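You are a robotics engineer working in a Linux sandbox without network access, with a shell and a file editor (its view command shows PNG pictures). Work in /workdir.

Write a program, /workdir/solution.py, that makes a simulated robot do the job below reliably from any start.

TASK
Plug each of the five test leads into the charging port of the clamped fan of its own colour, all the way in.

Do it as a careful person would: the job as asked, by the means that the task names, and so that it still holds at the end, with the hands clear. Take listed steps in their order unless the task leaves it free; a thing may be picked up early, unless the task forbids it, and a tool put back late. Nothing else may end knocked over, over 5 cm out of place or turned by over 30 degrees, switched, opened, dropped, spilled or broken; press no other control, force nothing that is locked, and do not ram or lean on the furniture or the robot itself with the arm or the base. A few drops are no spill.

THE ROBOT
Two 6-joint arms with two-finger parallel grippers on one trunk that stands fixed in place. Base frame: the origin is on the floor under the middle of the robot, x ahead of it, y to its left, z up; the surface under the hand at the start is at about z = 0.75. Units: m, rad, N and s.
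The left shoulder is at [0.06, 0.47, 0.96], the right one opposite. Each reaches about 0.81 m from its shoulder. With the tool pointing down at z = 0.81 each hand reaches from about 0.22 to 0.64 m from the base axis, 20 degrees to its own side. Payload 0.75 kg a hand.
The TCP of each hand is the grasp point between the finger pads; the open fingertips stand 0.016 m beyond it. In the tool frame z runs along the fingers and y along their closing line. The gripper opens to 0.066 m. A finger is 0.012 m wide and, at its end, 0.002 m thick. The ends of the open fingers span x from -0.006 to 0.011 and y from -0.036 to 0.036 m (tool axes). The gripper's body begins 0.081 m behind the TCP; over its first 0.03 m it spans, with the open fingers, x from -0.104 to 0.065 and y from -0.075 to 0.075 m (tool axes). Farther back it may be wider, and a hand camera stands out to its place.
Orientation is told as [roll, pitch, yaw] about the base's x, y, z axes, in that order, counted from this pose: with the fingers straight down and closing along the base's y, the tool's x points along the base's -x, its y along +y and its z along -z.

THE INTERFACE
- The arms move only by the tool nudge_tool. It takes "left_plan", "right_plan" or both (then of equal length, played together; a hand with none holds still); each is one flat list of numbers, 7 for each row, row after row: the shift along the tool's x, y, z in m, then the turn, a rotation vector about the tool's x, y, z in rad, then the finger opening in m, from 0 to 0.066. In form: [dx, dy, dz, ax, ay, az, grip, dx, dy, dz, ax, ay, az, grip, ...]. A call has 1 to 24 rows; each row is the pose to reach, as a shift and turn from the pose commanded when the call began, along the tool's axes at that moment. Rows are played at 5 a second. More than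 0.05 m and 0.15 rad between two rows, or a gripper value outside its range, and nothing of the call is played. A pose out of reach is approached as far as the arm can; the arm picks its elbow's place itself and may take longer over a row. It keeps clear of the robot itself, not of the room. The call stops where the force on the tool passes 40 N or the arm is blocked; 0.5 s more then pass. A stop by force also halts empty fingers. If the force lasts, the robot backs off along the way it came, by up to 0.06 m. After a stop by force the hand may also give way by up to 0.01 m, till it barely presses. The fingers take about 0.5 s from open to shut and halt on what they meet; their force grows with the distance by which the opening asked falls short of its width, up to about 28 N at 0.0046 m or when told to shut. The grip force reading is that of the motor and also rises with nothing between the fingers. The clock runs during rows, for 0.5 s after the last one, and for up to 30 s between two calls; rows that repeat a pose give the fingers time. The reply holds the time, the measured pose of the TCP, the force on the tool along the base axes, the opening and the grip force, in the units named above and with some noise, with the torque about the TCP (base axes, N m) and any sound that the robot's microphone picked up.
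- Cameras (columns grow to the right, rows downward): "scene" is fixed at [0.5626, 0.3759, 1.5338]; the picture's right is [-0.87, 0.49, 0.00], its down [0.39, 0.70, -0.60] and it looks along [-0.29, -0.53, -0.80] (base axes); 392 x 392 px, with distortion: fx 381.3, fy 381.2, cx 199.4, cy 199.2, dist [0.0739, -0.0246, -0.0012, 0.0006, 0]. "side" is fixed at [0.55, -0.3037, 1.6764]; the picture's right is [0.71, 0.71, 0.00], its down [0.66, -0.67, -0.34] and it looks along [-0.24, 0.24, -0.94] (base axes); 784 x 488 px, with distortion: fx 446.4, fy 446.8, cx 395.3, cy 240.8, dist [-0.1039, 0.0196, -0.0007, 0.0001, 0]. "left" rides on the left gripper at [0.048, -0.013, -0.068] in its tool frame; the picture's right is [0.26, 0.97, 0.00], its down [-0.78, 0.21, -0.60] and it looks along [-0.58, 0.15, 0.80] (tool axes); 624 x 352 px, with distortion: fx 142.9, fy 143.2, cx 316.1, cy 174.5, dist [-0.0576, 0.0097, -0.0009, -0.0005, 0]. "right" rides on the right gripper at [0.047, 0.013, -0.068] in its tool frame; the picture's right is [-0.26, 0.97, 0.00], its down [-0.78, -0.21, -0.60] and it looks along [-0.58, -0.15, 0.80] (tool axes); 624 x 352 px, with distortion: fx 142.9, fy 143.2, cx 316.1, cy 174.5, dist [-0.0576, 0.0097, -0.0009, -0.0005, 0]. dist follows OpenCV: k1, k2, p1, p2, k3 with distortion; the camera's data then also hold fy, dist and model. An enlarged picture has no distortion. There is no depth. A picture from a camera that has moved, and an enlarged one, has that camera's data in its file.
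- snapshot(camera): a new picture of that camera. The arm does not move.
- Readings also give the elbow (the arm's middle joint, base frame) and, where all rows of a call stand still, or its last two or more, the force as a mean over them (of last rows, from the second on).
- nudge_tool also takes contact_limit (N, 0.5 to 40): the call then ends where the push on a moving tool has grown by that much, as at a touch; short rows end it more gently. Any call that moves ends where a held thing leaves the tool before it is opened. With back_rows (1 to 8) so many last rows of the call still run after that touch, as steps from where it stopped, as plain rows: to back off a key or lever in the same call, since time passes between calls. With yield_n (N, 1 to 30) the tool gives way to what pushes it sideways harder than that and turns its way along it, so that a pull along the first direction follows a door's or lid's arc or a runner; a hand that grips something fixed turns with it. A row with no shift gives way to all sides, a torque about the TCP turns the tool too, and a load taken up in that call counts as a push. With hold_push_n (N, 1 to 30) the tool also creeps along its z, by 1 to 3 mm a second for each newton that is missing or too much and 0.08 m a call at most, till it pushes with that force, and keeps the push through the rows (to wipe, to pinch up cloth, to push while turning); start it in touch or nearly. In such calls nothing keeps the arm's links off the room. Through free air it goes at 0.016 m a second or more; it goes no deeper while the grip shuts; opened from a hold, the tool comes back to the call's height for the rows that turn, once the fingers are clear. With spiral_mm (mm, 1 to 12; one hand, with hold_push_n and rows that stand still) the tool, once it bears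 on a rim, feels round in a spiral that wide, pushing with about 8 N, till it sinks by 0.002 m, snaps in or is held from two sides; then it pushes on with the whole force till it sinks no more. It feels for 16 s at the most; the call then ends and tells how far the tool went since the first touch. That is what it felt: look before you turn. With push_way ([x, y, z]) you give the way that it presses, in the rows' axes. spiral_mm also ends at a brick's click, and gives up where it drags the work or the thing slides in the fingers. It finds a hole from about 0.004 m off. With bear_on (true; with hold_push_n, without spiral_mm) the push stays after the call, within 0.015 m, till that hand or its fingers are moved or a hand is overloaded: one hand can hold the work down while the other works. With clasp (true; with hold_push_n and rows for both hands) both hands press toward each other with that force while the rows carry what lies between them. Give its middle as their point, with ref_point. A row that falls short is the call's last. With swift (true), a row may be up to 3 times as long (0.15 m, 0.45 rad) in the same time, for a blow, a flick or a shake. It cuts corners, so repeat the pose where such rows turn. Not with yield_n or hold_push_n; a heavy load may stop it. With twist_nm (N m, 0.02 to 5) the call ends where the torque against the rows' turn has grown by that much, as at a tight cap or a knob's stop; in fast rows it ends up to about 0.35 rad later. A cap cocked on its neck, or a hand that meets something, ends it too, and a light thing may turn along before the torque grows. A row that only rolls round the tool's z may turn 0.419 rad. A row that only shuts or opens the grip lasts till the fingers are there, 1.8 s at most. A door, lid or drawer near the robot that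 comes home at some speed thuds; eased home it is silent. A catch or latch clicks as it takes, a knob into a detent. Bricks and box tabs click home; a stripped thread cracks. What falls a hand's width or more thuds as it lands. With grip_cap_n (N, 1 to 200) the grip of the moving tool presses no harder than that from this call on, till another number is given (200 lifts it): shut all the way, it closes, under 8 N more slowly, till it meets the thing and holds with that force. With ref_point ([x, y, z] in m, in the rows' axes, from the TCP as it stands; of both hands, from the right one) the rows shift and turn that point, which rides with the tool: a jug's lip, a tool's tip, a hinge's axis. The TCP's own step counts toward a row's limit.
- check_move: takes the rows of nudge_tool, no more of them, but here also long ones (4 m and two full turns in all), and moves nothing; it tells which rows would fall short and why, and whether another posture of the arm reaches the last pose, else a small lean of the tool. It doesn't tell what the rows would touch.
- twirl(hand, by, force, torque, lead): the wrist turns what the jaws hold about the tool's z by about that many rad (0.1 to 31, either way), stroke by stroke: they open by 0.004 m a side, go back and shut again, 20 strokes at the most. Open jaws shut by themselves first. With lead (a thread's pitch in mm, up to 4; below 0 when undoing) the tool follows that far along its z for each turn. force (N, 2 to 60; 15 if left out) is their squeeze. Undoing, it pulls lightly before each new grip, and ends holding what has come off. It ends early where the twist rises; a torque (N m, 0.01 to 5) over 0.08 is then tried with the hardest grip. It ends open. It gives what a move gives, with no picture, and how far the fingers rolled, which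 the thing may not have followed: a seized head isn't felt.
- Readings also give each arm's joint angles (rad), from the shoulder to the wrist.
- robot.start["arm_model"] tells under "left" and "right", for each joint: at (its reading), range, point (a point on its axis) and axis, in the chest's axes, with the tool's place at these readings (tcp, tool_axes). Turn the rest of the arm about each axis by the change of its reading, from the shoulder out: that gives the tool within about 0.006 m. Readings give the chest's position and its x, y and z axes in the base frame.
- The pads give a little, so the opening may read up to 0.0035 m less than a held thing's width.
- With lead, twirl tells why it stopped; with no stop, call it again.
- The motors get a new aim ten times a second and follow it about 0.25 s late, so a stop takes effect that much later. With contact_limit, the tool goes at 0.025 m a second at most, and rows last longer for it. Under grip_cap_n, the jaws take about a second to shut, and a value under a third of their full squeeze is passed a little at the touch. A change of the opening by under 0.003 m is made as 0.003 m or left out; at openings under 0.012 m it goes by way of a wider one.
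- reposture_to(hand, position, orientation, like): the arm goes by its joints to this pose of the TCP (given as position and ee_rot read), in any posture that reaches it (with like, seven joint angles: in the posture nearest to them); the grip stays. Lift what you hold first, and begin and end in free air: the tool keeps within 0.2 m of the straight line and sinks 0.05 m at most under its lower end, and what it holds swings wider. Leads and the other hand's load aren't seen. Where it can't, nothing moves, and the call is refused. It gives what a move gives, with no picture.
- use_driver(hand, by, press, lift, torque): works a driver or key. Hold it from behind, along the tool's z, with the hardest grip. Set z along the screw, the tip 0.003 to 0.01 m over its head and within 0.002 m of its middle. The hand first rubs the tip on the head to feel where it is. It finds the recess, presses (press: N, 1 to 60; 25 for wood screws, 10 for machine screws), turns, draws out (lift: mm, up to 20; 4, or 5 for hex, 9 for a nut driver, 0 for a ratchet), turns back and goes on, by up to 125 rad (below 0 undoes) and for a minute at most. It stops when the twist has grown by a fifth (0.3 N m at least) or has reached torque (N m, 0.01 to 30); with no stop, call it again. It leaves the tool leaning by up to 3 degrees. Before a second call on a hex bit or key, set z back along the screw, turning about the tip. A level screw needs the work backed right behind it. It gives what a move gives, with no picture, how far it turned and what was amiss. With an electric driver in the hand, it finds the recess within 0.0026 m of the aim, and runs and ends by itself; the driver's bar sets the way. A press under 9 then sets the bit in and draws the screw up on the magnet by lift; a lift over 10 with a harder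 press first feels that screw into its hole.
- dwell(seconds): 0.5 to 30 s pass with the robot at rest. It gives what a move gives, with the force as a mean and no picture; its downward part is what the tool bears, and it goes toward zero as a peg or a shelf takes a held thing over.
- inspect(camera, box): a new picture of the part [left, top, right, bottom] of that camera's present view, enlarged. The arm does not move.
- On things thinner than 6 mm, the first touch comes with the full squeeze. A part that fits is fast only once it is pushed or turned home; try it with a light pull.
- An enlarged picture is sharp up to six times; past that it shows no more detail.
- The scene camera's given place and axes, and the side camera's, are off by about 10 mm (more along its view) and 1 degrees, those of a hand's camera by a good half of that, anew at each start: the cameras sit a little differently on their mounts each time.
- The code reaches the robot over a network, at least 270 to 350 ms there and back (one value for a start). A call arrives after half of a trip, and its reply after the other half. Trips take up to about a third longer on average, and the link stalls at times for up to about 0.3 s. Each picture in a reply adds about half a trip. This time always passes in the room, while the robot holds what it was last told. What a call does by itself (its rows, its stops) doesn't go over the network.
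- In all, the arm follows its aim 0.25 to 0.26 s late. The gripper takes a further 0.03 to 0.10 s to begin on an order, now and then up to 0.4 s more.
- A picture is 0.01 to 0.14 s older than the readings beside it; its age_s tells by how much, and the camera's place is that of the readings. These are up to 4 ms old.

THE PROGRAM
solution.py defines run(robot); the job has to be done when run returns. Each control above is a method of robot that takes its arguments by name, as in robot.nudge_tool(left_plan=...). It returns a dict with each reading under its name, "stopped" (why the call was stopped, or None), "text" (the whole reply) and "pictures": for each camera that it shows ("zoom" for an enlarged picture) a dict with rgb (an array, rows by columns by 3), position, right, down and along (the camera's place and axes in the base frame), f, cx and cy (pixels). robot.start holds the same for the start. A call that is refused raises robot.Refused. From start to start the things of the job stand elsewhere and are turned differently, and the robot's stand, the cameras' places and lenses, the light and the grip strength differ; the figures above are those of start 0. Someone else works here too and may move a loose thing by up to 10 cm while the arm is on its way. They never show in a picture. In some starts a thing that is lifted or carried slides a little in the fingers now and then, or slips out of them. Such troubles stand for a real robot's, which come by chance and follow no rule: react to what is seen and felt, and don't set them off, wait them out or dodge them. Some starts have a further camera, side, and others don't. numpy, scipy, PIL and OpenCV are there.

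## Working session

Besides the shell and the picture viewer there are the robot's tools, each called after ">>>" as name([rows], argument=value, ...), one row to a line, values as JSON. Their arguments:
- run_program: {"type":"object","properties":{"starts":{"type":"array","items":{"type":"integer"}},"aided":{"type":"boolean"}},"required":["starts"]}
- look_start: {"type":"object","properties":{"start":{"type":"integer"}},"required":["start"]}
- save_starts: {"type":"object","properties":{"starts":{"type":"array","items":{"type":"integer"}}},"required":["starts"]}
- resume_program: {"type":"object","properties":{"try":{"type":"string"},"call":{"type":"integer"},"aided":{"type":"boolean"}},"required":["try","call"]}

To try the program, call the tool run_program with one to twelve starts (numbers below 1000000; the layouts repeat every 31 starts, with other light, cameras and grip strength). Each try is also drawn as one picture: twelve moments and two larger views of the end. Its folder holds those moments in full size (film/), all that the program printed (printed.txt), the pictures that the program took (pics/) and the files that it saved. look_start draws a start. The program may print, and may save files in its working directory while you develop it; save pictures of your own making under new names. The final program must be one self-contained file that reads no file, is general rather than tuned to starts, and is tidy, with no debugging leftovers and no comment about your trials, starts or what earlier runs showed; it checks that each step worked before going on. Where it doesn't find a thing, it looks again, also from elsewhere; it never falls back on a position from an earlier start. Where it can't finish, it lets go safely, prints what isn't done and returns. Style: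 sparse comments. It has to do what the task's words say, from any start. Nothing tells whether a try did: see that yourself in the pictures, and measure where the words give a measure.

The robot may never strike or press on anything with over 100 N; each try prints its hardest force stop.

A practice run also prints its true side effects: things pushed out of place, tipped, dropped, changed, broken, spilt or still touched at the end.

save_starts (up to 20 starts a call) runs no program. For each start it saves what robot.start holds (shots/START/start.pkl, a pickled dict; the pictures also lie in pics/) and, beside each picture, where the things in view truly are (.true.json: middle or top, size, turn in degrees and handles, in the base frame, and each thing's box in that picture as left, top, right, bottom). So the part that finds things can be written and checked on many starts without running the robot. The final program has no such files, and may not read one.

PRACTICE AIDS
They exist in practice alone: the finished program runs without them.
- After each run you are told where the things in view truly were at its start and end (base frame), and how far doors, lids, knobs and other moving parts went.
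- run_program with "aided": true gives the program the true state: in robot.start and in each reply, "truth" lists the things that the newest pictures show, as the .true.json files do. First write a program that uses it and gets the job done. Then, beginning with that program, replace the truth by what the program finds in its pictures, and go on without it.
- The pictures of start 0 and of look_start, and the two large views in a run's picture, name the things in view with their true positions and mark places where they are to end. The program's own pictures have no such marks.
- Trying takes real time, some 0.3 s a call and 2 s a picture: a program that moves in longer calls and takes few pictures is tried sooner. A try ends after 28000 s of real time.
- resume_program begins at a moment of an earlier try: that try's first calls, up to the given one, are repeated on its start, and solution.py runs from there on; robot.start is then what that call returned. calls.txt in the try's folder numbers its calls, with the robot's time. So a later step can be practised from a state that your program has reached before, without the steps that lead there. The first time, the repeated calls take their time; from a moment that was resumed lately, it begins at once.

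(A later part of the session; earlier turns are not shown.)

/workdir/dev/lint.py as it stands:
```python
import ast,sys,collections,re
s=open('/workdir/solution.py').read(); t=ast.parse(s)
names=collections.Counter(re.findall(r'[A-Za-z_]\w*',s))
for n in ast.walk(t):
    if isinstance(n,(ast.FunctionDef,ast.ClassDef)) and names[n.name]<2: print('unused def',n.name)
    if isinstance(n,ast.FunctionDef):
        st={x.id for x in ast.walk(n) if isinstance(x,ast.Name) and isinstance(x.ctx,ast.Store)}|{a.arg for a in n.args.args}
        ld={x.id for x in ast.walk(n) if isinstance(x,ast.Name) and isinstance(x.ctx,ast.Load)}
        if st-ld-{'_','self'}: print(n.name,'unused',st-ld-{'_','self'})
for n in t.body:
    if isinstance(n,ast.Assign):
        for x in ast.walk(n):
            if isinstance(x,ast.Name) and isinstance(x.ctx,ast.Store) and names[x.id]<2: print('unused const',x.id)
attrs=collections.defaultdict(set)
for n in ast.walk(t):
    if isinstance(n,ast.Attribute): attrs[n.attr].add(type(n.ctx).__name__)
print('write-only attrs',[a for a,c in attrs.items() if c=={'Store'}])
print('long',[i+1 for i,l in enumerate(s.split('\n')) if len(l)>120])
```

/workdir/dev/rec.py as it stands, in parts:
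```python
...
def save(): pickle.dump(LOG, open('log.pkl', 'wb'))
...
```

>>> run_program(starts=[753,754,755,756,757,758,759,772,773,774,775,776])

```text
start 753: the program ran to its end; ended at 479 s after 319 calls; force stops 0; side effects: none; picture: runs/066_start753/film.png
truly, at the start (base frame, m): black test lead middle [0.363, 0.166, 0.753]; black plug middle [0.389, 0.138, 0.754], turned -89.0 degrees; pink test lead middle [0.361, 0.097, 0.753]; pink plug middle [0.38, 0.069, 0.754], turned -94.0 degrees; white test lead middle [0.353, 0.021, 0.753]; white plug middle [0.355, -0.005, 0.754], turned -93.0 degrees; blue test lead middle [0.368, -0.045, 0.753]; blue plug middle [0.391, -0.062, 0.754], turned -91.0 degrees; yellow test lead middle [0.367, -0.122, 0.753]; yellow plug middle [0.391, -0.142, 0.754], turned -96.0 degrees
truly, at the end (base frame, m): black test lead middle [0.369, 0.135, 0.785]; black plug middle [0.391, 0.08, 0.817], turned -90.0 degrees; pink test lead middle [0.38, 0.153, 0.779]; pink plug middle [0.391, 0.16, 0.817], turned -90.0 degrees; white test lead middle [0.37, -0.028, 0.787]; white plug middle [0.391, -0.08, 0.817], turned -90.0 degrees; blue test lead middle [0.369, -0.105, 0.785]; blue plug middle [0.391, -0.16, 0.817], turned -90.0 degrees; yellow test lead middle [0.392, -0.058, 0.772]; yellow plug middle [0.391, 0.0, 0.817], turned -90.0 degrees
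All five leads are plugged in.

start 754: the program ran to its end; ended at 504 s after 320 calls; force stops 0; side effects: none; picture: runs/066_start754/film.png
truly, at the start (base frame, m): black test lead middle [0.356, 0.212, 0.753]; black plug middle [0.365, 0.172, 0.754], turned -95.0 degrees; pink test lead middle [0.346, 0.152, 0.753]; pink plug middle [0.32, 0.129, 0.754], turned -87.0 degrees; white test lead middle [0.366, 0.051, 0.753]; white plug middle [0.396, 0.023, 0.754], turned -86.0 degrees; blue test lead middle [0.364, -0.034, 0.753]; blue plug middle [0.389, -0.069, 0.754], turned -90.0 degrees; yellow test lead middle [0.349, -0.089, 0.753]; yellow plug middle [0.34, -0.117, 0.754], turned -95.0 degrees
truly, at the end (base frame, m): black test lead middle [0.37, 0.183, 0.787]; black plug middle [0.391, 0.13, 0.817], turned -90.0 degrees; pink test lead middle [0.383, 0.2, 0.783]; pink plug middle [0.391, 0.21, 0.817], turned -90.0 degrees; white test lead middle [0.369, 0.025, 0.786]; white plug middle [0.391, -0.03, 0.817], turned -90.0 degrees; blue test lead middle [0.369, -0.055, 0.787]; blue plug middle [0.391, -0.11, 0.817], turned -91.0 degrees; yellow test lead middle [0.389, -0.01, 0.774]; yellow plug middle [0.391, 0.05, 0.817], turned -90.0 degrees
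All five leads are plugged in.

start 755: the program ran to its end; ended at 467 s after 318 calls; force stops 0; side effects: none; picture: runs/066_start755/film.png
truly, at the start (base frame, m): black test lead middle [0.35, 0.174, 0.753]; black plug middle [0.344, 0.145, 0.754], turned -88.0 degrees; pink test lead middle [0.347, 0.093, 0.753]; pink plug middle [0.327, 0.064, 0.754], turned -86.0 degrees; white test lead middle [0.352, 0.017, 0.753]; white plug middle [0.352, -0.015, 0.754], turned -95.0 degrees; blue test lead middle [0.357, -0.07, 0.753]; blue plug middle [0.37, -0.103, 0.754], turned -95.0 degrees; yellow test lead middle [0.354, -0.132, 0.753]; yellow plug middle [0.355, -0.148, 0.754], turned -85.0 degrees
truly, at the end (base frame, m): black test lead middle [0.371, 0.134, 0.789]; black plug middle [0.391, 0.08, 0.817], turned -90.0 degrees; pink test lead middle [0.382, 0.15, 0.784]; pink plug middle [0.391, 0.16, 0.817], turned -90.0 degrees; white test lead middle [0.371, -0.028, 0.788]; white plug middle [0.391, -0.08, 0.817], turned -90.0 degrees; blue test lead middle [0.37, -0.107, 0.788]; blue plug middle [0.391, -0.16, 0.817], turned -90.0 degrees; yellow test lead middle [0.391, -0.059, 0.774]; yellow plug middle [0.391, 0.0, 0.817], turned -90.0 degrees
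All five leads are plugged in.

start 756: the program ran to its end; ended at 476 s after 320 calls; force stops 0; side effects: none; picture: runs/066_start756/film.png
truly, at the start (base frame, m): black test lead middle [0.456, 0.129, 0.753]; black plug middle [0.465, 0.106, 0.754], turned -89.0 degrees; pink test lead middle [0.452, 0.051, 0.753]; pink plug middle [0.45, 0.031, 0.754], turned -84.0 degrees; white test lead middle [0.447, -0.047, 0.753]; white plug middle [0.43, -0.085, 0.754], turned -88.0 degrees; blue test lead middle [0.461, -0.121, 0.753]; blue plug middle [0.482, -0.145, 0.754], turned -85.0 degrees; yellow test lead middle [0.447, -0.203, 0.753]; yellow plug middle [0.429, -0.235, 0.754], turned -82.0 degrees
truly, at the end (base frame, m): black test lead middle [0.47, 0.083, 0.789]; black plug middle [0.491, 0.03, 0.817], turned -90.0 degrees; pink test lead middle [0.48, 0.101, 0.784]; pink plug middle [0.491, 0.11, 0.817], turned -90.0 degrees; white test lead middle [0.472, -0.074, 0.792]; white plug middle [0.491, -0.13, 0.817], turned -90.0 degrees; blue test lead middle [0.47, -0.155, 0.788]; blue plug middle [0.491, -0.21, 0.817], turned -91.0 degrees; yellow test lead middle [0.49, -0.11, 0.777]; yellow plug middle [0.491, -0.05, 0.817], turned -90.0 degrees
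All five leads are plugged in.

start 757: the program ran to its end; ended at 531 s after 340 calls; force stops 0; side effects: none; picture: runs/066_start757/film.png
truly, at the start (base frame, m): black test lead middle [0.408, 0.235, 0.753]; black plug middle [0.421, 0.211, 0.754], turned -94.0 degrees; pink test lead middle [0.4, 0.156, 0.753]; pink plug middle [0.389, 0.132, 0.754], turned -94.0 degrees; white test lead middle [0.4, 0.061, 0.753]; white plug middle [0.393, 0.029, 0.754], turned -90.0 degrees; blue test lead middle [0.415, 0.0, 0.753]; blue plug middle [0.438, -0.016, 0.754], turned -95.0 degrees; yellow test lead middle [0.4, -0.101, 0.753]; yellow plug middle [0.396, -0.133, 0.754], turned -88.0 degrees
truly, at the end (base frame, m): black test lead middle [0.42, 0.183, 0.788]; black plug middle [0.441, 0.13, 0.817], turned -90.0 degrees; pink test lead middle [0.43, 0.2, 0.784]; pink plug middle [0.441, 0.21, 0.817], turned -90.0 degrees; white test lead middle [0.421, 0.024, 0.789]; white plug middle [0.441, -0.03, 0.817], turned -90.0 degrees; blue test lead middle [0.419, -0.056, 0.786]; blue plug middle [0.441, -0.11, 0.817], turned -90.0 degrees; yellow test lead middle [0.44, -0.009, 0.775]; yellow plug middle [0.441, 0.05, 0.817], turned -90.0 degrees
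All five leads are plugged in.

start 758: the program ran to its end; ended at 491 s after 316 calls; force stops 0; side effects: none; picture: runs/066_start758/film.png
truly, at the start (base frame, m): black test lead middle [0.301, 0.111, 0.753]; black plug middle [0.294, 0.07, 0.754], turned -91.0 degrees; pink test lead middle [0.299, 0.046, 0.753]; pink plug middle [0.286, 0.019, 0.754], turned -86.0 degrees; white test lead middle [0.307, -0.052, 0.753]; white plug middle [0.32, -0.091, 0.754], turned -92.0 degrees; blue test lead middle [0.305, -0.109, 0.753]; blue plug middle [0.311, -0.131, 0.754], turned -90.0 degrees; yellow test lead middle [0.3, -0.22, 0.753]; yellow plug middle [0.286, -0.268, 0.754], turned -88.0 degrees
truly, at the end (base frame, m): black test lead middle [0.321, 0.084, 0.79]; black plug middle [0.341, 0.03, 0.817], turned -90.0 degrees; pink test lead middle [0.33, 0.099, 0.784]; pink plug middle [0.341, 0.11, 0.817], turned -90.0 degrees; white test lead middle [0.321, -0.077, 0.789]; white plug middle [0.341, -0.13, 0.817], turned -90.0 degrees; blue test lead middle [0.321, -0.158, 0.79]; blue plug middle [0.341, -0.21, 0.817], turned -90.0 degrees; yellow test lead middle [0.34, -0.11, 0.777]; yellow plug middle [0.341, -0.05, 0.817], turned -90.0 degrees
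All five leads are plugged in.

start 759: the program ran to its end; ended at 509 s after 334 calls; force stops 0; side effects: none; picture: runs/066_start759/film.png
truly, at the start (base frame, m): black test lead middle [0.398, 0.125, 0.753]; black plug middle [0.385, 0.093, 0.754], turned -92.0 degrees; pink test lead middle [0.402, 0.064, 0.753]; pink plug middle [0.393, 0.044, 0.754], turned -96.0 degrees; white test lead middle [0.405, -0.026, 0.753]; white plug middle [0.411, -0.05, 0.754], turned -92.0 degrees; blue test lead middle [0.401, -0.095, 0.753]; blue plug middle [0.388, -0.114, 0.754], turned -95.0 degrees; yellow test lead middle [0.397, -0.194, 0.753]; yellow plug middle [0.381, -0.226, 0.754], turned -92.0 degrees
truly, at the end (base frame, m): black test lead middle [0.421, 0.085, 0.79]; black plug middle [0.441, 0.03, 0.817], turned -90.0 degrees; pink test lead middle [0.43, 0.1, 0.783]; pink plug middle [0.441, 0.11, 0.817], turned -90.0 degrees; white test lead middle [0.421, -0.078, 0.79]; white plug middle [0.441, -0.13, 0.817], turned -90.0 degrees; blue test lead middle [0.421, -0.154, 0.792]; blue plug middle [0.441, -0.21, 0.817], turned -91.0 degrees; yellow test lead middle [0.44, -0.11, 0.777]; yellow plug middle [0.441, -0.05, 0.817], turned -90.0 degrees
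All five leads are plugged in.

start 772: the program ran to its end; ended at 480 s after 325 calls; force stops 0; side effects: none; picture: runs/066_start772/film.png
truly, at the start (base frame, m): black test lead middle [0.298, 0.114, 0.753]; black plug middle [0.282, 0.077, 0.754], turned -89.0 degrees; pink test lead middle [0.297, 0.043, 0.753]; pink plug middle [0.277, 0.011, 0.754], turned -89.0 degrees; white test lead middle [0.305, -0.022, 0.753]; white plug middle [0.308, -0.039, 0.754], turned -87.0 degrees; blue test lead middle [0.304, -0.113, 0.753]; blue plug middle [0.308, -0.138, 0.754], turned -89.0 degrees; yellow test lead middle [0.295, -0.192, 0.753]; yellow plug middle [0.27, -0.226, 0.754], turned -98.0 degrees
truly, at the end (base frame, m): black test lead middle [0.321, 0.086, 0.789]; black plug middle [0.341, 0.03, 0.817], turned -90.0 degrees; pink test lead middle [0.331, 0.099, 0.782]; pink plug middle [0.341, 0.11, 0.817], turned -90.0 degrees; white test lead middle [0.321, -0.078, 0.79]; white plug middle [0.341, -0.13, 0.817], turned -90.0 degrees; blue test lead middle [0.321, -0.158, 0.79]; blue plug middle [0.341, -0.21, 0.817], turned -90.0 degrees; yellow test lead middle [0.341, -0.11, 0.777]; yellow plug middle [0.341, -0.05, 0.817], turned -90.0 degrees
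All five leads are plugged in.

start 773: the program ran to its end; ended at 599 s after 362 calls; force stops 0; side effects: none; picture: runs/066_start773/film.png
truly, at the start (base frame, m): black test lead middle [0.396, 0.067, 0.753]; black plug middle [0.375, 0.031, 0.754], turned -87.0 degrees; pink test lead middle [0.397, 0.005, 0.753]; pink plug middle [0.375, -0.021, 0.754], turned -95.0 degrees; white test lead middle [0.399, -0.097, 0.753]; white plug middle [0.388, -0.132, 0.754], turned -83.0 degrees; blue test lead middle [0.406, -0.156, 0.753]; blue plug middle [0.417, -0.174, 0.754], turned -94.0 degrees; yellow test lead middle [0.411, -0.23, 0.753]; yellow plug middle [0.428, -0.251, 0.754], turned -95.0 degrees
truly, at the end (base frame, m): black test lead middle [0.421, 0.037, 0.79]; black plug middle [0.441, -0.02, 0.817], turned -90.0 degrees; pink test lead middle [0.43, 0.049, 0.783]; pink plug middle [0.441, 0.06, 0.817], turned -90.0 degrees; white test lead middle [0.421, -0.125, 0.787]; white plug middle [0.441, -0.18, 0.817], turned -90.0 degrees; blue test lead middle [0.421, -0.209, 0.787]; blue plug middle [0.441, -0.26, 0.817], turned -90.0 degrees; yellow test lead middle [0.441, -0.159, 0.773]; yellow plug middle [0.441, -0.1, 0.817], turned -90.0 degrees
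All five leads are plugged in.

start 774: the program ran to its end; ended at 456 s after 305 calls; force stops 0; side effects: none; picture: runs/066_start774/film.png
truly, at the start (base frame, m): black test lead middle [0.297, 0.143, 0.753]; black plug middle [0.273, 0.122, 0.754], turned -95.0 degrees; pink test lead middle [0.312, 0.04, 0.753]; pink plug middle [0.334, 0.012, 0.754], turned -91.0 degrees; white test lead middle [0.312, -0.046, 0.753]; white plug middle [0.336, -0.083, 0.754], turned -98.0 degrees; blue test lead middle [0.301, -0.128, 0.753]; blue plug middle [0.297, -0.163, 0.754], turned -85.0 degrees; yellow test lead middle [0.3, -0.219, 0.753]; yellow plug middle [0.287, -0.267, 0.754], turned -90.0 degrees
truly, at the end (base frame, m): black test lead middle [0.321, 0.088, 0.79]; black plug middle [0.341, 0.03, 0.817], turned -90.0 degrees; pink test lead middle [0.329, 0.103, 0.779]; pink plug middle [0.341, 0.11, 0.817], turned -89.0 degrees; white test lead middle [0.32, -0.076, 0.786]; white plug middle [0.341, -0.13, 0.817], turned -90.0 degrees; blue test lead middle [0.321, -0.155, 0.791]; blue plug middle [0.341, -0.21, 0.817], turned -90.0 degrees; yellow test lead middle [0.339, -0.11, 0.775]; yellow plug middle [0.341, -0.05, 0.817], turned -90.0 degrees
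All five leads are plugged in.

start 775: the program ran to its end; ended at 508 s after 324 calls; force stops 0; side effects: none; picture: runs/066_start775/film.png
truly, at the start (base frame, m): black test lead middle [0.352, 0.086, 0.753]; black plug middle [0.348, 0.068, 0.754], turned -86.0 degrees; pink test lead middle [0.351, -0.006, 0.753]; pink plug middle [0.348, -0.033, 0.754], turned -86.0 degrees; white test lead middle [0.351, -0.095, 0.753]; white plug middle [0.348, -0.134, 0.754], turned -94.0 degrees; blue test lead middle [0.355, -0.18, 0.753]; blue plug middle [0.361, -0.218, 0.754], turned -90.0 degrees; yellow test lead middle [0.359, -0.237, 0.753]; yellow plug middle [0.376, -0.25, 0.754], turned -93.0 degrees
truly, at the end (base frame, m): black test lead middle [0.371, 0.034, 0.79]; black plug middle [0.391, -0.02, 0.817], turned -90.0 degrees; pink test lead middle [0.38, 0.05, 0.784]; pink plug middle [0.391, 0.06, 0.817], turned -90.0 degrees; white test lead middle [0.37, -0.127, 0.787]; white plug middle [0.391, -0.18, 0.817], turned -90.0 degrees; blue test lead middle [0.371, -0.206, 0.79]; blue plug middle [0.391, -0.26, 0.817], turned -90.0 degrees; yellow test lead middle [0.391, -0.159, 0.773]; yellow plug middle [0.391, -0.1, 0.817], turned -90.0 degrees
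All five leads are plugged in.

start 776: the program ran to its end; ended at 495 s after 322 calls; force stops 0; side effects: none; picture: runs/066_start776/film.png
truly, at the start (base frame, m): black test lead middle [0.306, 0.114, 0.753]; black plug middle [0.315, 0.078, 0.754], turned -89.0 degrees; pink test lead middle [0.314, 0.054, 0.753]; pink plug middle [0.34, 0.047, 0.754], turned -84.0 degrees; white test lead middle [0.305, -0.041, 0.753]; white plug middle [0.313, -0.068, 0.754], turned -84.0 degrees; blue test lead middle [0.297, -0.122, 0.753]; blue plug middle [0.279, -0.158, 0.754], turned -89.0 degrees; yellow test lead middle [0.313, -0.184, 0.753]; yellow plug middle [0.336, -0.195, 0.754], turned -90.0 degrees
truly, at the end (base frame, m): black test lead middle [0.32, 0.084, 0.789]; black plug middle [0.341, 0.03, 0.817], turned -90.0 degrees; pink test lead middle [0.33, 0.103, 0.779]; pink plug middle [0.341, 0.11, 0.817], turned -90.0 degrees; white test lead middle [0.32, -0.077, 0.787]; white plug middle [0.341, -0.13, 0.817], turned -90.0 degrees; blue test lead middle [0.321, -0.153, 0.79]; blue plug middle [0.341, -0.21, 0.817], turned -90.0 degrees; yellow test lead middle [0.342, -0.109, 0.772]; yellow plug middle [0.341, -0.05, 0.817], turned -90.0 degrees
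All five leads are plugged in.
```

```bash
cd /workdir; cmp solution.py old/solution_066.py && echo same; wc solution.py; ls; python3 dev/lint.py
```

```text
same
 1563  9006 75027 solution.py
__pycache__
brief.sh
build.sh
dev
embed.py
give.pkl
mont.py
odd.sh
old
pics
runs
shots
show.py
solution.py
src
start0
v
unused def run
write-only attrs []
long []
```

>>> run_program(starts=[777,778,779,780,781,782,783,791,792,793,794,795], aided=false)

```text
start 777: the program ran to its end; ended at 476 s after 322 calls; force stops 0; side effects: none; picture: runs/067_start777/film.png
truly, at the start (base frame, m): black test lead middle [0.348, 0.163, 0.753]; black plug middle [0.333, 0.122, 0.754], turned -92.0 degrees; pink test lead middle [0.364, 0.099, 0.753]; pink plug middle [0.391, 0.093, 0.754], turned -91.0 degrees; white test lead middle [0.347, 0.015, 0.753]; white plug middle [0.327, -0.016, 0.754], turned -90.0 degrees; blue test lead middle [0.351, -0.059, 0.753]; blue plug middle [0.346, -0.089, 0.754], turned -95.0 degrees; yellow test lead middle [0.348, -0.14, 0.753]; yellow plug middle [0.334, -0.172, 0.754], turned -96.0 degrees
truly, at the end (base frame, m): black test lead middle [0.37, 0.136, 0.788]; black plug middle [0.391, 0.08, 0.817], turned -90.0 degrees; pink test lead middle [0.379, 0.151, 0.778]; pink plug middle [0.391, 0.16, 0.817], turned -90.0 degrees; white test lead middle [0.371, -0.023, 0.79]; white plug middle [0.391, -0.08, 0.817], turned -90.0 degrees; blue test lead middle [0.371, -0.106, 0.79]; blue plug middle [0.391, -0.16, 0.817], turned -90.0 degrees; yellow test lead middle [0.39, -0.06, 0.775]; yellow plug middle [0.391, 0.0, 0.817], turned -90.0 degrees
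All five leads are plugged in.

start 778: the program ran to its end; ended at 496 s after 325 calls; force stops 0; side effects: none; picture: runs/067_start778/film.png
truly, at the start (base frame, m): black test lead middle [0.413, 0.131, 0.753]; black plug middle [0.436, 0.109, 0.754], turned -90.0 degrees; pink test lead middle [0.41, 0.055, 0.753]; pink plug middle [0.427, 0.033, 0.754], turned -91.0 degrees; white test lead middle [0.397, -0.018, 0.753]; white plug middle [0.37, -0.034, 0.754], turned -88.0 degrees; blue test lead middle [0.4, -0.119, 0.753]; blue plug middle [0.391, -0.156, 0.754], turned -96.0 degrees; yellow test lead middle [0.402, -0.197, 0.753]; yellow plug middle [0.403, -0.225, 0.754], turned -87.0 degrees
truly, at the end (base frame, m): black test lead middle [0.419, 0.085, 0.787]; black plug middle [0.441, 0.03, 0.817], turned -90.0 degrees; pink test lead middle [0.43, 0.103, 0.78]; pink plug middle [0.441, 0.11, 0.817], turned -90.0 degrees; white test lead middle [0.421, -0.072, 0.789]; white plug middle [0.441, -0.13, 0.817], turned -90.0 degrees; blue test lead middle [0.421, -0.156, 0.79]; blue plug middle [0.441, -0.21, 0.817], turned -90.0 degrees; yellow test lead middle [0.439, -0.11, 0.774]; yellow plug middle [0.441, -0.05, 0.817], turned -90.0 degrees
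All five leads are plugged in.

start 779: the program ran to its end; ended at 484 s after 321 calls; force stops 0; side effects: none; picture: runs/067_start779/film.png
truly, at the start (base frame, m): black test lead middle [0.401, 0.178, 0.753]; black plug middle [0.397, 0.153, 0.754], turned -87.0 degrees; pink test lead middle [0.409, 0.112, 0.753]; pink plug middle [0.419, 0.093, 0.754], turned -94.0 degrees; white test lead middle [0.411, 0.025, 0.753]; white plug middle [0.43, 0.0, 0.754], turned -95.0 degrees; blue test lead middle [0.415, -0.078, 0.753]; blue plug middle [0.444, -0.113, 0.754], turned -95.0 degrees; yellow test lead middle [0.412, -0.147, 0.753]; yellow plug middle [0.434, -0.167, 0.754], turned -84.0 degrees
truly, at the end (base frame, m): black test lead middle [0.421, 0.134, 0.79]; black plug middle [0.441, 0.08, 0.817], turned -90.0 degrees; pink test lead middle [0.43, 0.153, 0.781]; pink plug middle [0.441, 0.16, 0.817], turned -90.0 degrees; white test lead middle [0.419, -0.027, 0.785]; white plug middle [0.441, -0.08, 0.817], turned -90.0 degrees; blue test lead middle [0.419, -0.105, 0.784]; blue plug middle [0.441, -0.16, 0.817], turned -90.0 degrees; yellow test lead middle [0.442, -0.058, 0.772]; yellow plug middle [0.441, 0.0, 0.817], turned -90.0 degrees
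All five leads are plugged in.

start 780: the program ran to its end; ended at 528 s after 326 calls; force stops 0; side effects: none; picture: runs/067_start780/film.png
truly, at the start (base frame, m): black test lead middle [0.398, 0.222, 0.753]; black plug middle [0.384, 0.189, 0.754], turned -91.0 degrees; pink test lead middle [0.4, 0.162, 0.753]; pink plug middle [0.386, 0.141, 0.754], turned -95.0 degrees; white test lead middle [0.398, 0.066, 0.753]; white plug middle [0.385, 0.033, 0.754], turned -94.0 degrees; blue test lead middle [0.401, -0.006, 0.753]; blue plug middle [0.394, -0.029, 0.754], turned -90.0 degrees; yellow test lead middle [0.412, -0.113, 0.753]; yellow plug middle [0.434, -0.142, 0.754], turned -83.0 degrees
truly, at the end (base frame, m): black test lead middle [0.421, 0.185, 0.791]; black plug middle [0.441, 0.13, 0.817], turned -90.0 degrees; pink test lead middle [0.43, 0.199, 0.785]; pink plug middle [0.441, 0.21, 0.817], turned -90.0 degrees; white test lead middle [0.42, 0.025, 0.787]; white plug middle [0.441, -0.03, 0.817], turned -90.0 degrees; blue test lead middle [0.421, -0.056, 0.791]; blue plug middle [0.441, -0.11, 0.817], turned -90.0 degrees; yellow test lead middle [0.441, -0.009, 0.773]; yellow plug middle [0.441, 0.05, 0.817], turned -90.0 degrees
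All five leads are plugged in.

start 781: the program ran to its end; ended at 496 s after 319 calls; force stops 0; side effects: none; picture: runs/067_start781/film.png
truly, at the start (base frame, m): black test lead middle [0.356, 0.219, 0.753]; black plug middle [0.366, 0.188, 0.754], turned -91.0 degrees; pink test lead middle [0.351, 0.161, 0.753]; pink plug middle [0.342, 0.137, 0.754], turned -97.0 degrees; white test lead middle [0.348, 0.082, 0.753]; white plug middle [0.325, 0.061, 0.754], turned -94.0 degrees; blue test lead middle [0.368, -0.033, 0.753]; blue plug middle [0.4, -0.062, 0.754], turned -85.0 degrees; yellow test lead middle [0.347, -0.107, 0.753]; yellow plug middle [0.331, -0.142, 0.754], turned -83.0 degrees
truly, at the end (base frame, m): black test lead middle [0.37, 0.183, 0.788]; black plug middle [0.391, 0.13, 0.817], turned -90.0 degrees; pink test lead middle [0.38, 0.2, 0.785]; pink plug middle [0.391, 0.21, 0.817], turned -90.0 degrees; white test lead middle [0.372, 0.027, 0.791]; white plug middle [0.391, -0.03, 0.817], turned -90.0 degrees; blue test lead middle [0.369, -0.054, 0.787]; blue plug middle [0.391, -0.11, 0.817], turned -90.0 degrees; yellow test lead middle [0.39, -0.01, 0.776]; yellow plug middle [0.391, 0.05, 0.817], turned -90.0 degrees
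All five leads are plugged in.

start 782: the program ran to its end; ended at 517 s after 326 calls; force stops 0; side effects: none; picture: runs/067_start782/film.png
truly, at the start (base frame, m): black test lead middle [0.297, 0.117, 0.753]; black plug middle [0.276, 0.078, 0.754], turned -93.0 degrees; pink test lead middle [0.31, 0.045, 0.753]; pink plug middle [0.329, 0.021, 0.754], turned -89.0 degrees; white test lead middle [0.313, -0.02, 0.753]; white plug middle [0.333, -0.037, 0.754], turned -89.0 degrees; blue test lead middle [0.302, -0.112, 0.753]; blue plug middle [0.302, -0.139, 0.754], turned -92.0 degrees; yellow test lead middle [0.317, -0.229, 0.753]; yellow plug middle [0.345, -0.27, 0.754], turned -86.0 degrees
truly, at the end (base frame, m): black test lead middle [0.321, 0.087, 0.79]; black plug middle [0.341, 0.03, 0.817], turned -90.0 degrees; pink test lead middle [0.329, 0.102, 0.779]; pink plug middle [0.341, 0.11, 0.817], turned -90.0 degrees; white test lead middle [0.319, -0.076, 0.785]; white plug middle [0.341, -0.13, 0.817], turned -90.0 degrees; blue test lead middle [0.321, -0.157, 0.789]; blue plug middle [0.341, -0.21, 0.817], turned -90.0 degrees; yellow test lead middle [0.341, -0.109, 0.773]; yellow plug middle [0.341, -0.05, 0.817], turned -90.0 degrees
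All five leads are plugged in.

start 783: the program ran to its end; ended at 510 s after 332 calls; force stops 0; side effects: none; picture: runs/067_start783/film.png
truly, at the start (base frame, m): black test lead middle [0.352, 0.166, 0.753]; black plug middle [0.352, 0.131, 0.754], turned -89.0 degrees; pink test lead middle [0.347, 0.106, 0.753]; pink plug middle [0.323, 0.088, 0.754], turned -83.0 degrees; white test lead middle [0.348, 0.011, 0.753]; white plug middle [0.335, -0.016, 0.754], turned -82.0 degrees; blue test lead middle [0.346, -0.066, 0.753]; blue plug middle [0.322, -0.093, 0.754], turned -83.0 degrees; yellow test lead middle [0.354, -0.149, 0.753]; yellow plug middle [0.361, -0.178, 0.754], turned -88.0 degrees
truly, at the end (base frame, m): black test lead middle [0.371, 0.133, 0.789]; black plug middle [0.391, 0.08, 0.817], turned -90.0 degrees; pink test lead middle [0.383, 0.15, 0.783]; pink plug middle [0.391, 0.16, 0.817], turned -90.0 degrees; white test lead middle [0.371, -0.025, 0.788]; white plug middle [0.391, -0.08, 0.817], turned -90.0 degrees; blue test lead middle [0.371, -0.101, 0.79]; blue plug middle [0.391, -0.16, 0.817], turned -90.0 degrees; yellow test lead middle [0.39, -0.06, 0.773]; yellow plug middle [0.391, 0.0, 0.817], turned -90.0 degrees
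All five leads are plugged in.

start 791: the program ran to its end; ended at 499 s after 321 calls; force stops 0; side effects: none; picture: runs/067_start791/film.png
truly, at the start (base frame, m): black test lead middle [0.362, 0.091, 0.753]; black plug middle [0.379, 0.079, 0.754], turned -83.0 degrees; pink test lead middle [0.351, -0.001, 0.753]; pink plug middle [0.348, -0.025, 0.754], turned -86.0 degrees; white test lead middle [0.347, -0.093, 0.753]; white plug middle [0.329, -0.131, 0.754], turned -91.0 degrees; blue test lead middle [0.347, -0.15, 0.753]; blue plug middle [0.323, -0.16, 0.754], turned -86.0 degrees; yellow test lead middle [0.35, -0.248, 0.753]; yellow plug middle [0.343, -0.277, 0.754], turned -87.0 degrees
truly, at the end (base frame, m): black test lead middle [0.37, 0.034, 0.789]; black plug middle [0.391, -0.02, 0.817], turned -90.0 degrees; pink test lead middle [0.38, 0.05, 0.784]; pink plug middle [0.391, 0.06, 0.817], turned -90.0 degrees; white test lead middle [0.371, -0.124, 0.789]; white plug middle [0.391, -0.18, 0.817], turned -90.0 degrees; blue test lead middle [0.373, -0.205, 0.792]; blue plug middle [0.391, -0.26, 0.817], turned -90.0 degrees; yellow test lead middle [0.389, -0.161, 0.775]; yellow plug middle [0.391, -0.1, 0.817], turned -90.0 degrees
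All five leads are plugged in.

start 792: the program ran to its end; ended at 480 s after 317 calls; force stops 0; side effects: none; picture: runs/067_start792/film.png
truly, at the start (base frame, m): black test lead middle [0.351, 0.178, 0.753]; black plug middle [0.345, 0.152, 0.754], turned -89.0 degrees; pink test lead middle [0.36, 0.111, 0.753]; pink plug middle [0.373, 0.094, 0.754], turned -91.0 degrees; white test lead middle [0.355, -0.001, 0.753]; white plug middle [0.36, -0.037, 0.754], turned -82.0 degrees; blue test lead middle [0.348, -0.055, 0.753]; blue plug middle [0.331, -0.074, 0.754], turned -96.0 degrees; yellow test lead middle [0.352, -0.165, 0.753]; yellow plug middle [0.349, -0.203, 0.754], turned -82.0 degrees
truly, at the end (base frame, m): black test lead middle [0.371, 0.134, 0.79]; black plug middle [0.391, 0.08, 0.817], turned -90.0 degrees; pink test lead middle [0.38, 0.153, 0.781]; pink plug middle [0.391, 0.16, 0.817], turned -90.0 degrees; white test lead middle [0.37, -0.026, 0.789]; white plug middle [0.391, -0.08, 0.817], turned -90.0 degrees; blue test lead middle [0.373, -0.108, 0.791]; blue plug middle [0.391, -0.16, 0.817], turned -90.0 degrees; yellow test lead middle [0.39, -0.06, 0.775]; yellow plug middle [0.391, 0.0, 0.817], turned -90.0 degrees
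All five leads are plugged in.

start 793: the program ran to its end; ended at 501 s after 330 calls; force stops 0; side effects: none; picture: runs/067_start793/film.png
truly, at the start (base frame, m): black test lead middle [0.299, 0.186, 0.753]; black plug middle [0.286, 0.17, 0.754], turned -83.0 degrees; pink test lead middle [0.315, 0.109, 0.753]; pink plug middle [0.337, 0.092, 0.754], turned -88.0 degrees; white test lead middle [0.302, 0.007, 0.753]; white plug middle [0.301, -0.025, 0.754], turned -85.0 degrees; blue test lead middle [0.297, -0.056, 0.753]; blue plug middle [0.276, -0.081, 0.754], turned -91.0 degrees; yellow test lead middle [0.31, -0.141, 0.753]; yellow plug middle [0.329, -0.168, 0.754], turned -97.0 degrees
truly, at the end (base frame, m): black test lead middle [0.321, 0.135, 0.79]; black plug middle [0.341, 0.08, 0.817], turned -90.0 degrees; pink test lead middle [0.331, 0.154, 0.779]; pink plug middle [0.341, 0.16, 0.817], turned -90.0 degrees; white test lead middle [0.32, -0.027, 0.787]; white plug middle [0.341, -0.08, 0.817], turned -90.0 degrees; blue test lead middle [0.321, -0.103, 0.79]; blue plug middle [0.341, -0.16, 0.817], turned -90.0 degrees; yellow test lead middle [0.341, -0.059, 0.772]; yellow plug middle [0.341, 0.0, 0.817], turned -90.0 degrees
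All five leads are plugged in.

start 794: the program ran to its end; ended at 502 s after 322 calls; force stops 0; side effects: none; picture: runs/067_start794/film.png
truly, at the start (base frame, m): black test lead middle [0.354, 0.17, 0.753]; black plug middle [0.358, 0.138, 0.754], turned -90.0 degrees; pink test lead middle [0.35, 0.096, 0.753]; pink plug middle [0.344, 0.066, 0.754], turned -93.0 degrees; white test lead middle [0.361, 0.006, 0.753]; white plug middle [0.383, -0.03, 0.754], turned -97.0 degrees; blue test lead middle [0.347, -0.053, 0.753]; blue plug middle [0.324, -0.079, 0.754], turned -95.0 degrees; yellow test lead middle [0.354, -0.144, 0.753]; yellow plug middle [0.358, -0.167, 0.754], turned -86.0 degrees
truly, at the end (base frame, m): black test lead middle [0.37, 0.133, 0.789]; black plug middle [0.391, 0.08, 0.817], turned -90.0 degrees; pink test lead middle [0.38, 0.151, 0.784]; pink plug middle [0.391, 0.16, 0.817], turned -90.0 degrees; white test lead middle [0.369, -0.026, 0.785]; white plug middle [0.391, -0.08, 0.817], turned -90.0 degrees; blue test lead middle [0.371, -0.102, 0.791]; blue plug middle [0.391, -0.16, 0.817], turned -90.0 degrees; yellow test lead middle [0.389, -0.06, 0.774]; yellow plug middle [0.391, 0.0, 0.817], turned -90.0 degrees
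All five leads are plugged in.

start 795: the program ran to its end; ended at 470 s after 326 calls; force stops 0; side effects: none; picture: runs/067_start795/film.png
truly, at the start (base frame, m): black test lead middle [0.312, 0.183, 0.753]; black plug middle [0.332, 0.16, 0.754], turned -92.0 degrees; pink test lead middle [0.304, 0.102, 0.753]; pink plug middle [0.307, 0.079, 0.754], turned -92.0 degrees; white test lead middle [0.31, 0.017, 0.753]; white plug middle [0.328, -0.012, 0.754], turned -95.0 degrees; blue test lead middle [0.304, -0.077, 0.753]; blue plug middle [0.31, -0.112, 0.754], turned -87.0 degrees; yellow test lead middle [0.301, -0.133, 0.753]; yellow plug middle [0.296, -0.146, 0.754], turned -85.0 degrees
truly, at the end (base frame, m): black test lead middle [0.319, 0.134, 0.788]; black plug middle [0.341, 0.08, 0.817], turned -90.0 degrees; pink test lead middle [0.329, 0.151, 0.783]; pink plug middle [0.341, 0.16, 0.817], turned -90.0 degrees; white test lead middle [0.319, -0.026, 0.786]; white plug middle [0.341, -0.08, 0.816], turned -90.0 degrees; blue test lead middle [0.321, -0.106, 0.789]; blue plug middle [0.341, -0.16, 0.817], turned -90.0 degrees; yellow test lead middle [0.34, -0.06, 0.775]; yellow plug middle [0.341, 0.0, 0.817], turned -90.0 degrees
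All five leads are plugged in.
```

View /workdir/runs/067_start795/film.png

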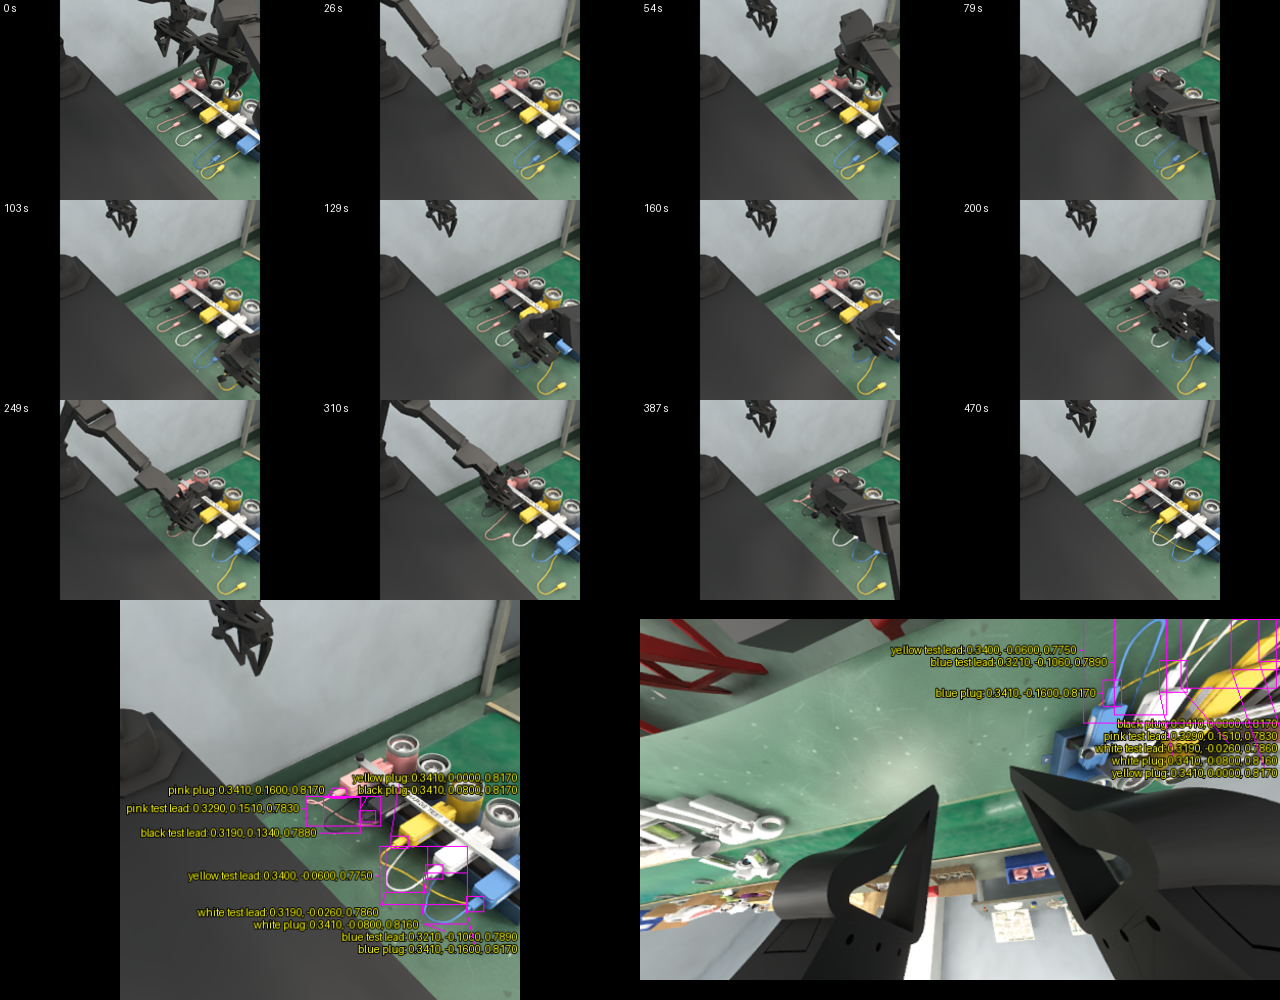

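```bash
cd /workdir; ls runs/067_start795 runs/067_start795/film; ls runs/067_start795/pics | tail -8; cat runs/067_start795/printed.txt | tail; for r in runs/066_* runs/067_*; do echo $r $(wc -l < $r/printed.txt) $(grep -ci "left the tool\|thud" $r/calls.txt); done
```

```text
runs/067_start795:
calls.txt
film
film.png
pics
printed.txt
solution.py

runs/067_start795/film:
00_0s.png
01_26s.png
02_54s.png
03_79s.png
04_103s.png
05_129s.png
06_160s.png
07_200s.png
08_249s.png
09_310s.png
10_387s.png
11_470s.png
357_zoom.json
357_zoom.png
360_zoom.json
360_zoom.png
365_zoom.json
365_zoom.png
368_zoom.json
368_zoom.png
All five leads are plugged in.
runs/066_start753 1 0
runs/066_start754 1 0
runs/066_start755 1 0
runs/066_start756 1 0
runs/066_start757 1 0
runs/066_start758 1 0
runs/066_start759 1 0
runs/066_start772 1 0
runs/066_start773 1 0
runs/066_start774 1 0
runs/066_start775 1 0
runs/066_start776 1 0
runs/067_start777 1 0
runs/067_start778 1 0
runs/067_start779 1 0
runs/067_start780 1 0
runs/067_start781 1 0
runs/067_start782 1 0
runs/067_start783 1 0
runs/067_start791 1 0
runs/067_start792 1 0
runs/067_start793 1 0
runs/067_start794 1 0
runs/067_start795 1 0
```

```bash
cd /workdir; python3 - <<'E'
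from PIL import Image
import glob
fs=sorted(glob.glob('runs/067_start795/pics/*_zoom.png'))[-6:]
print(fs)
W=Image.new('RGB',(1500,760))
for i,f in enumerate(fs):
    im=Image.open(f); im.thumbnail((500,380)); W.paste(im,((i%3)*500,(i//3)*380))
W.save('v/end795.png')
E
```

```text
['runs/067_start795/pics/351_zoom.png', 'runs/067_start795/pics/354_zoom.png', 'runs/067_start795/pics/357_zoom.png', 'runs/067_start795/pics/360_zoom.png', 'runs/067_start795/pics/365_zoom.png', 'runs/067_start795/pics/368_zoom.png']
```

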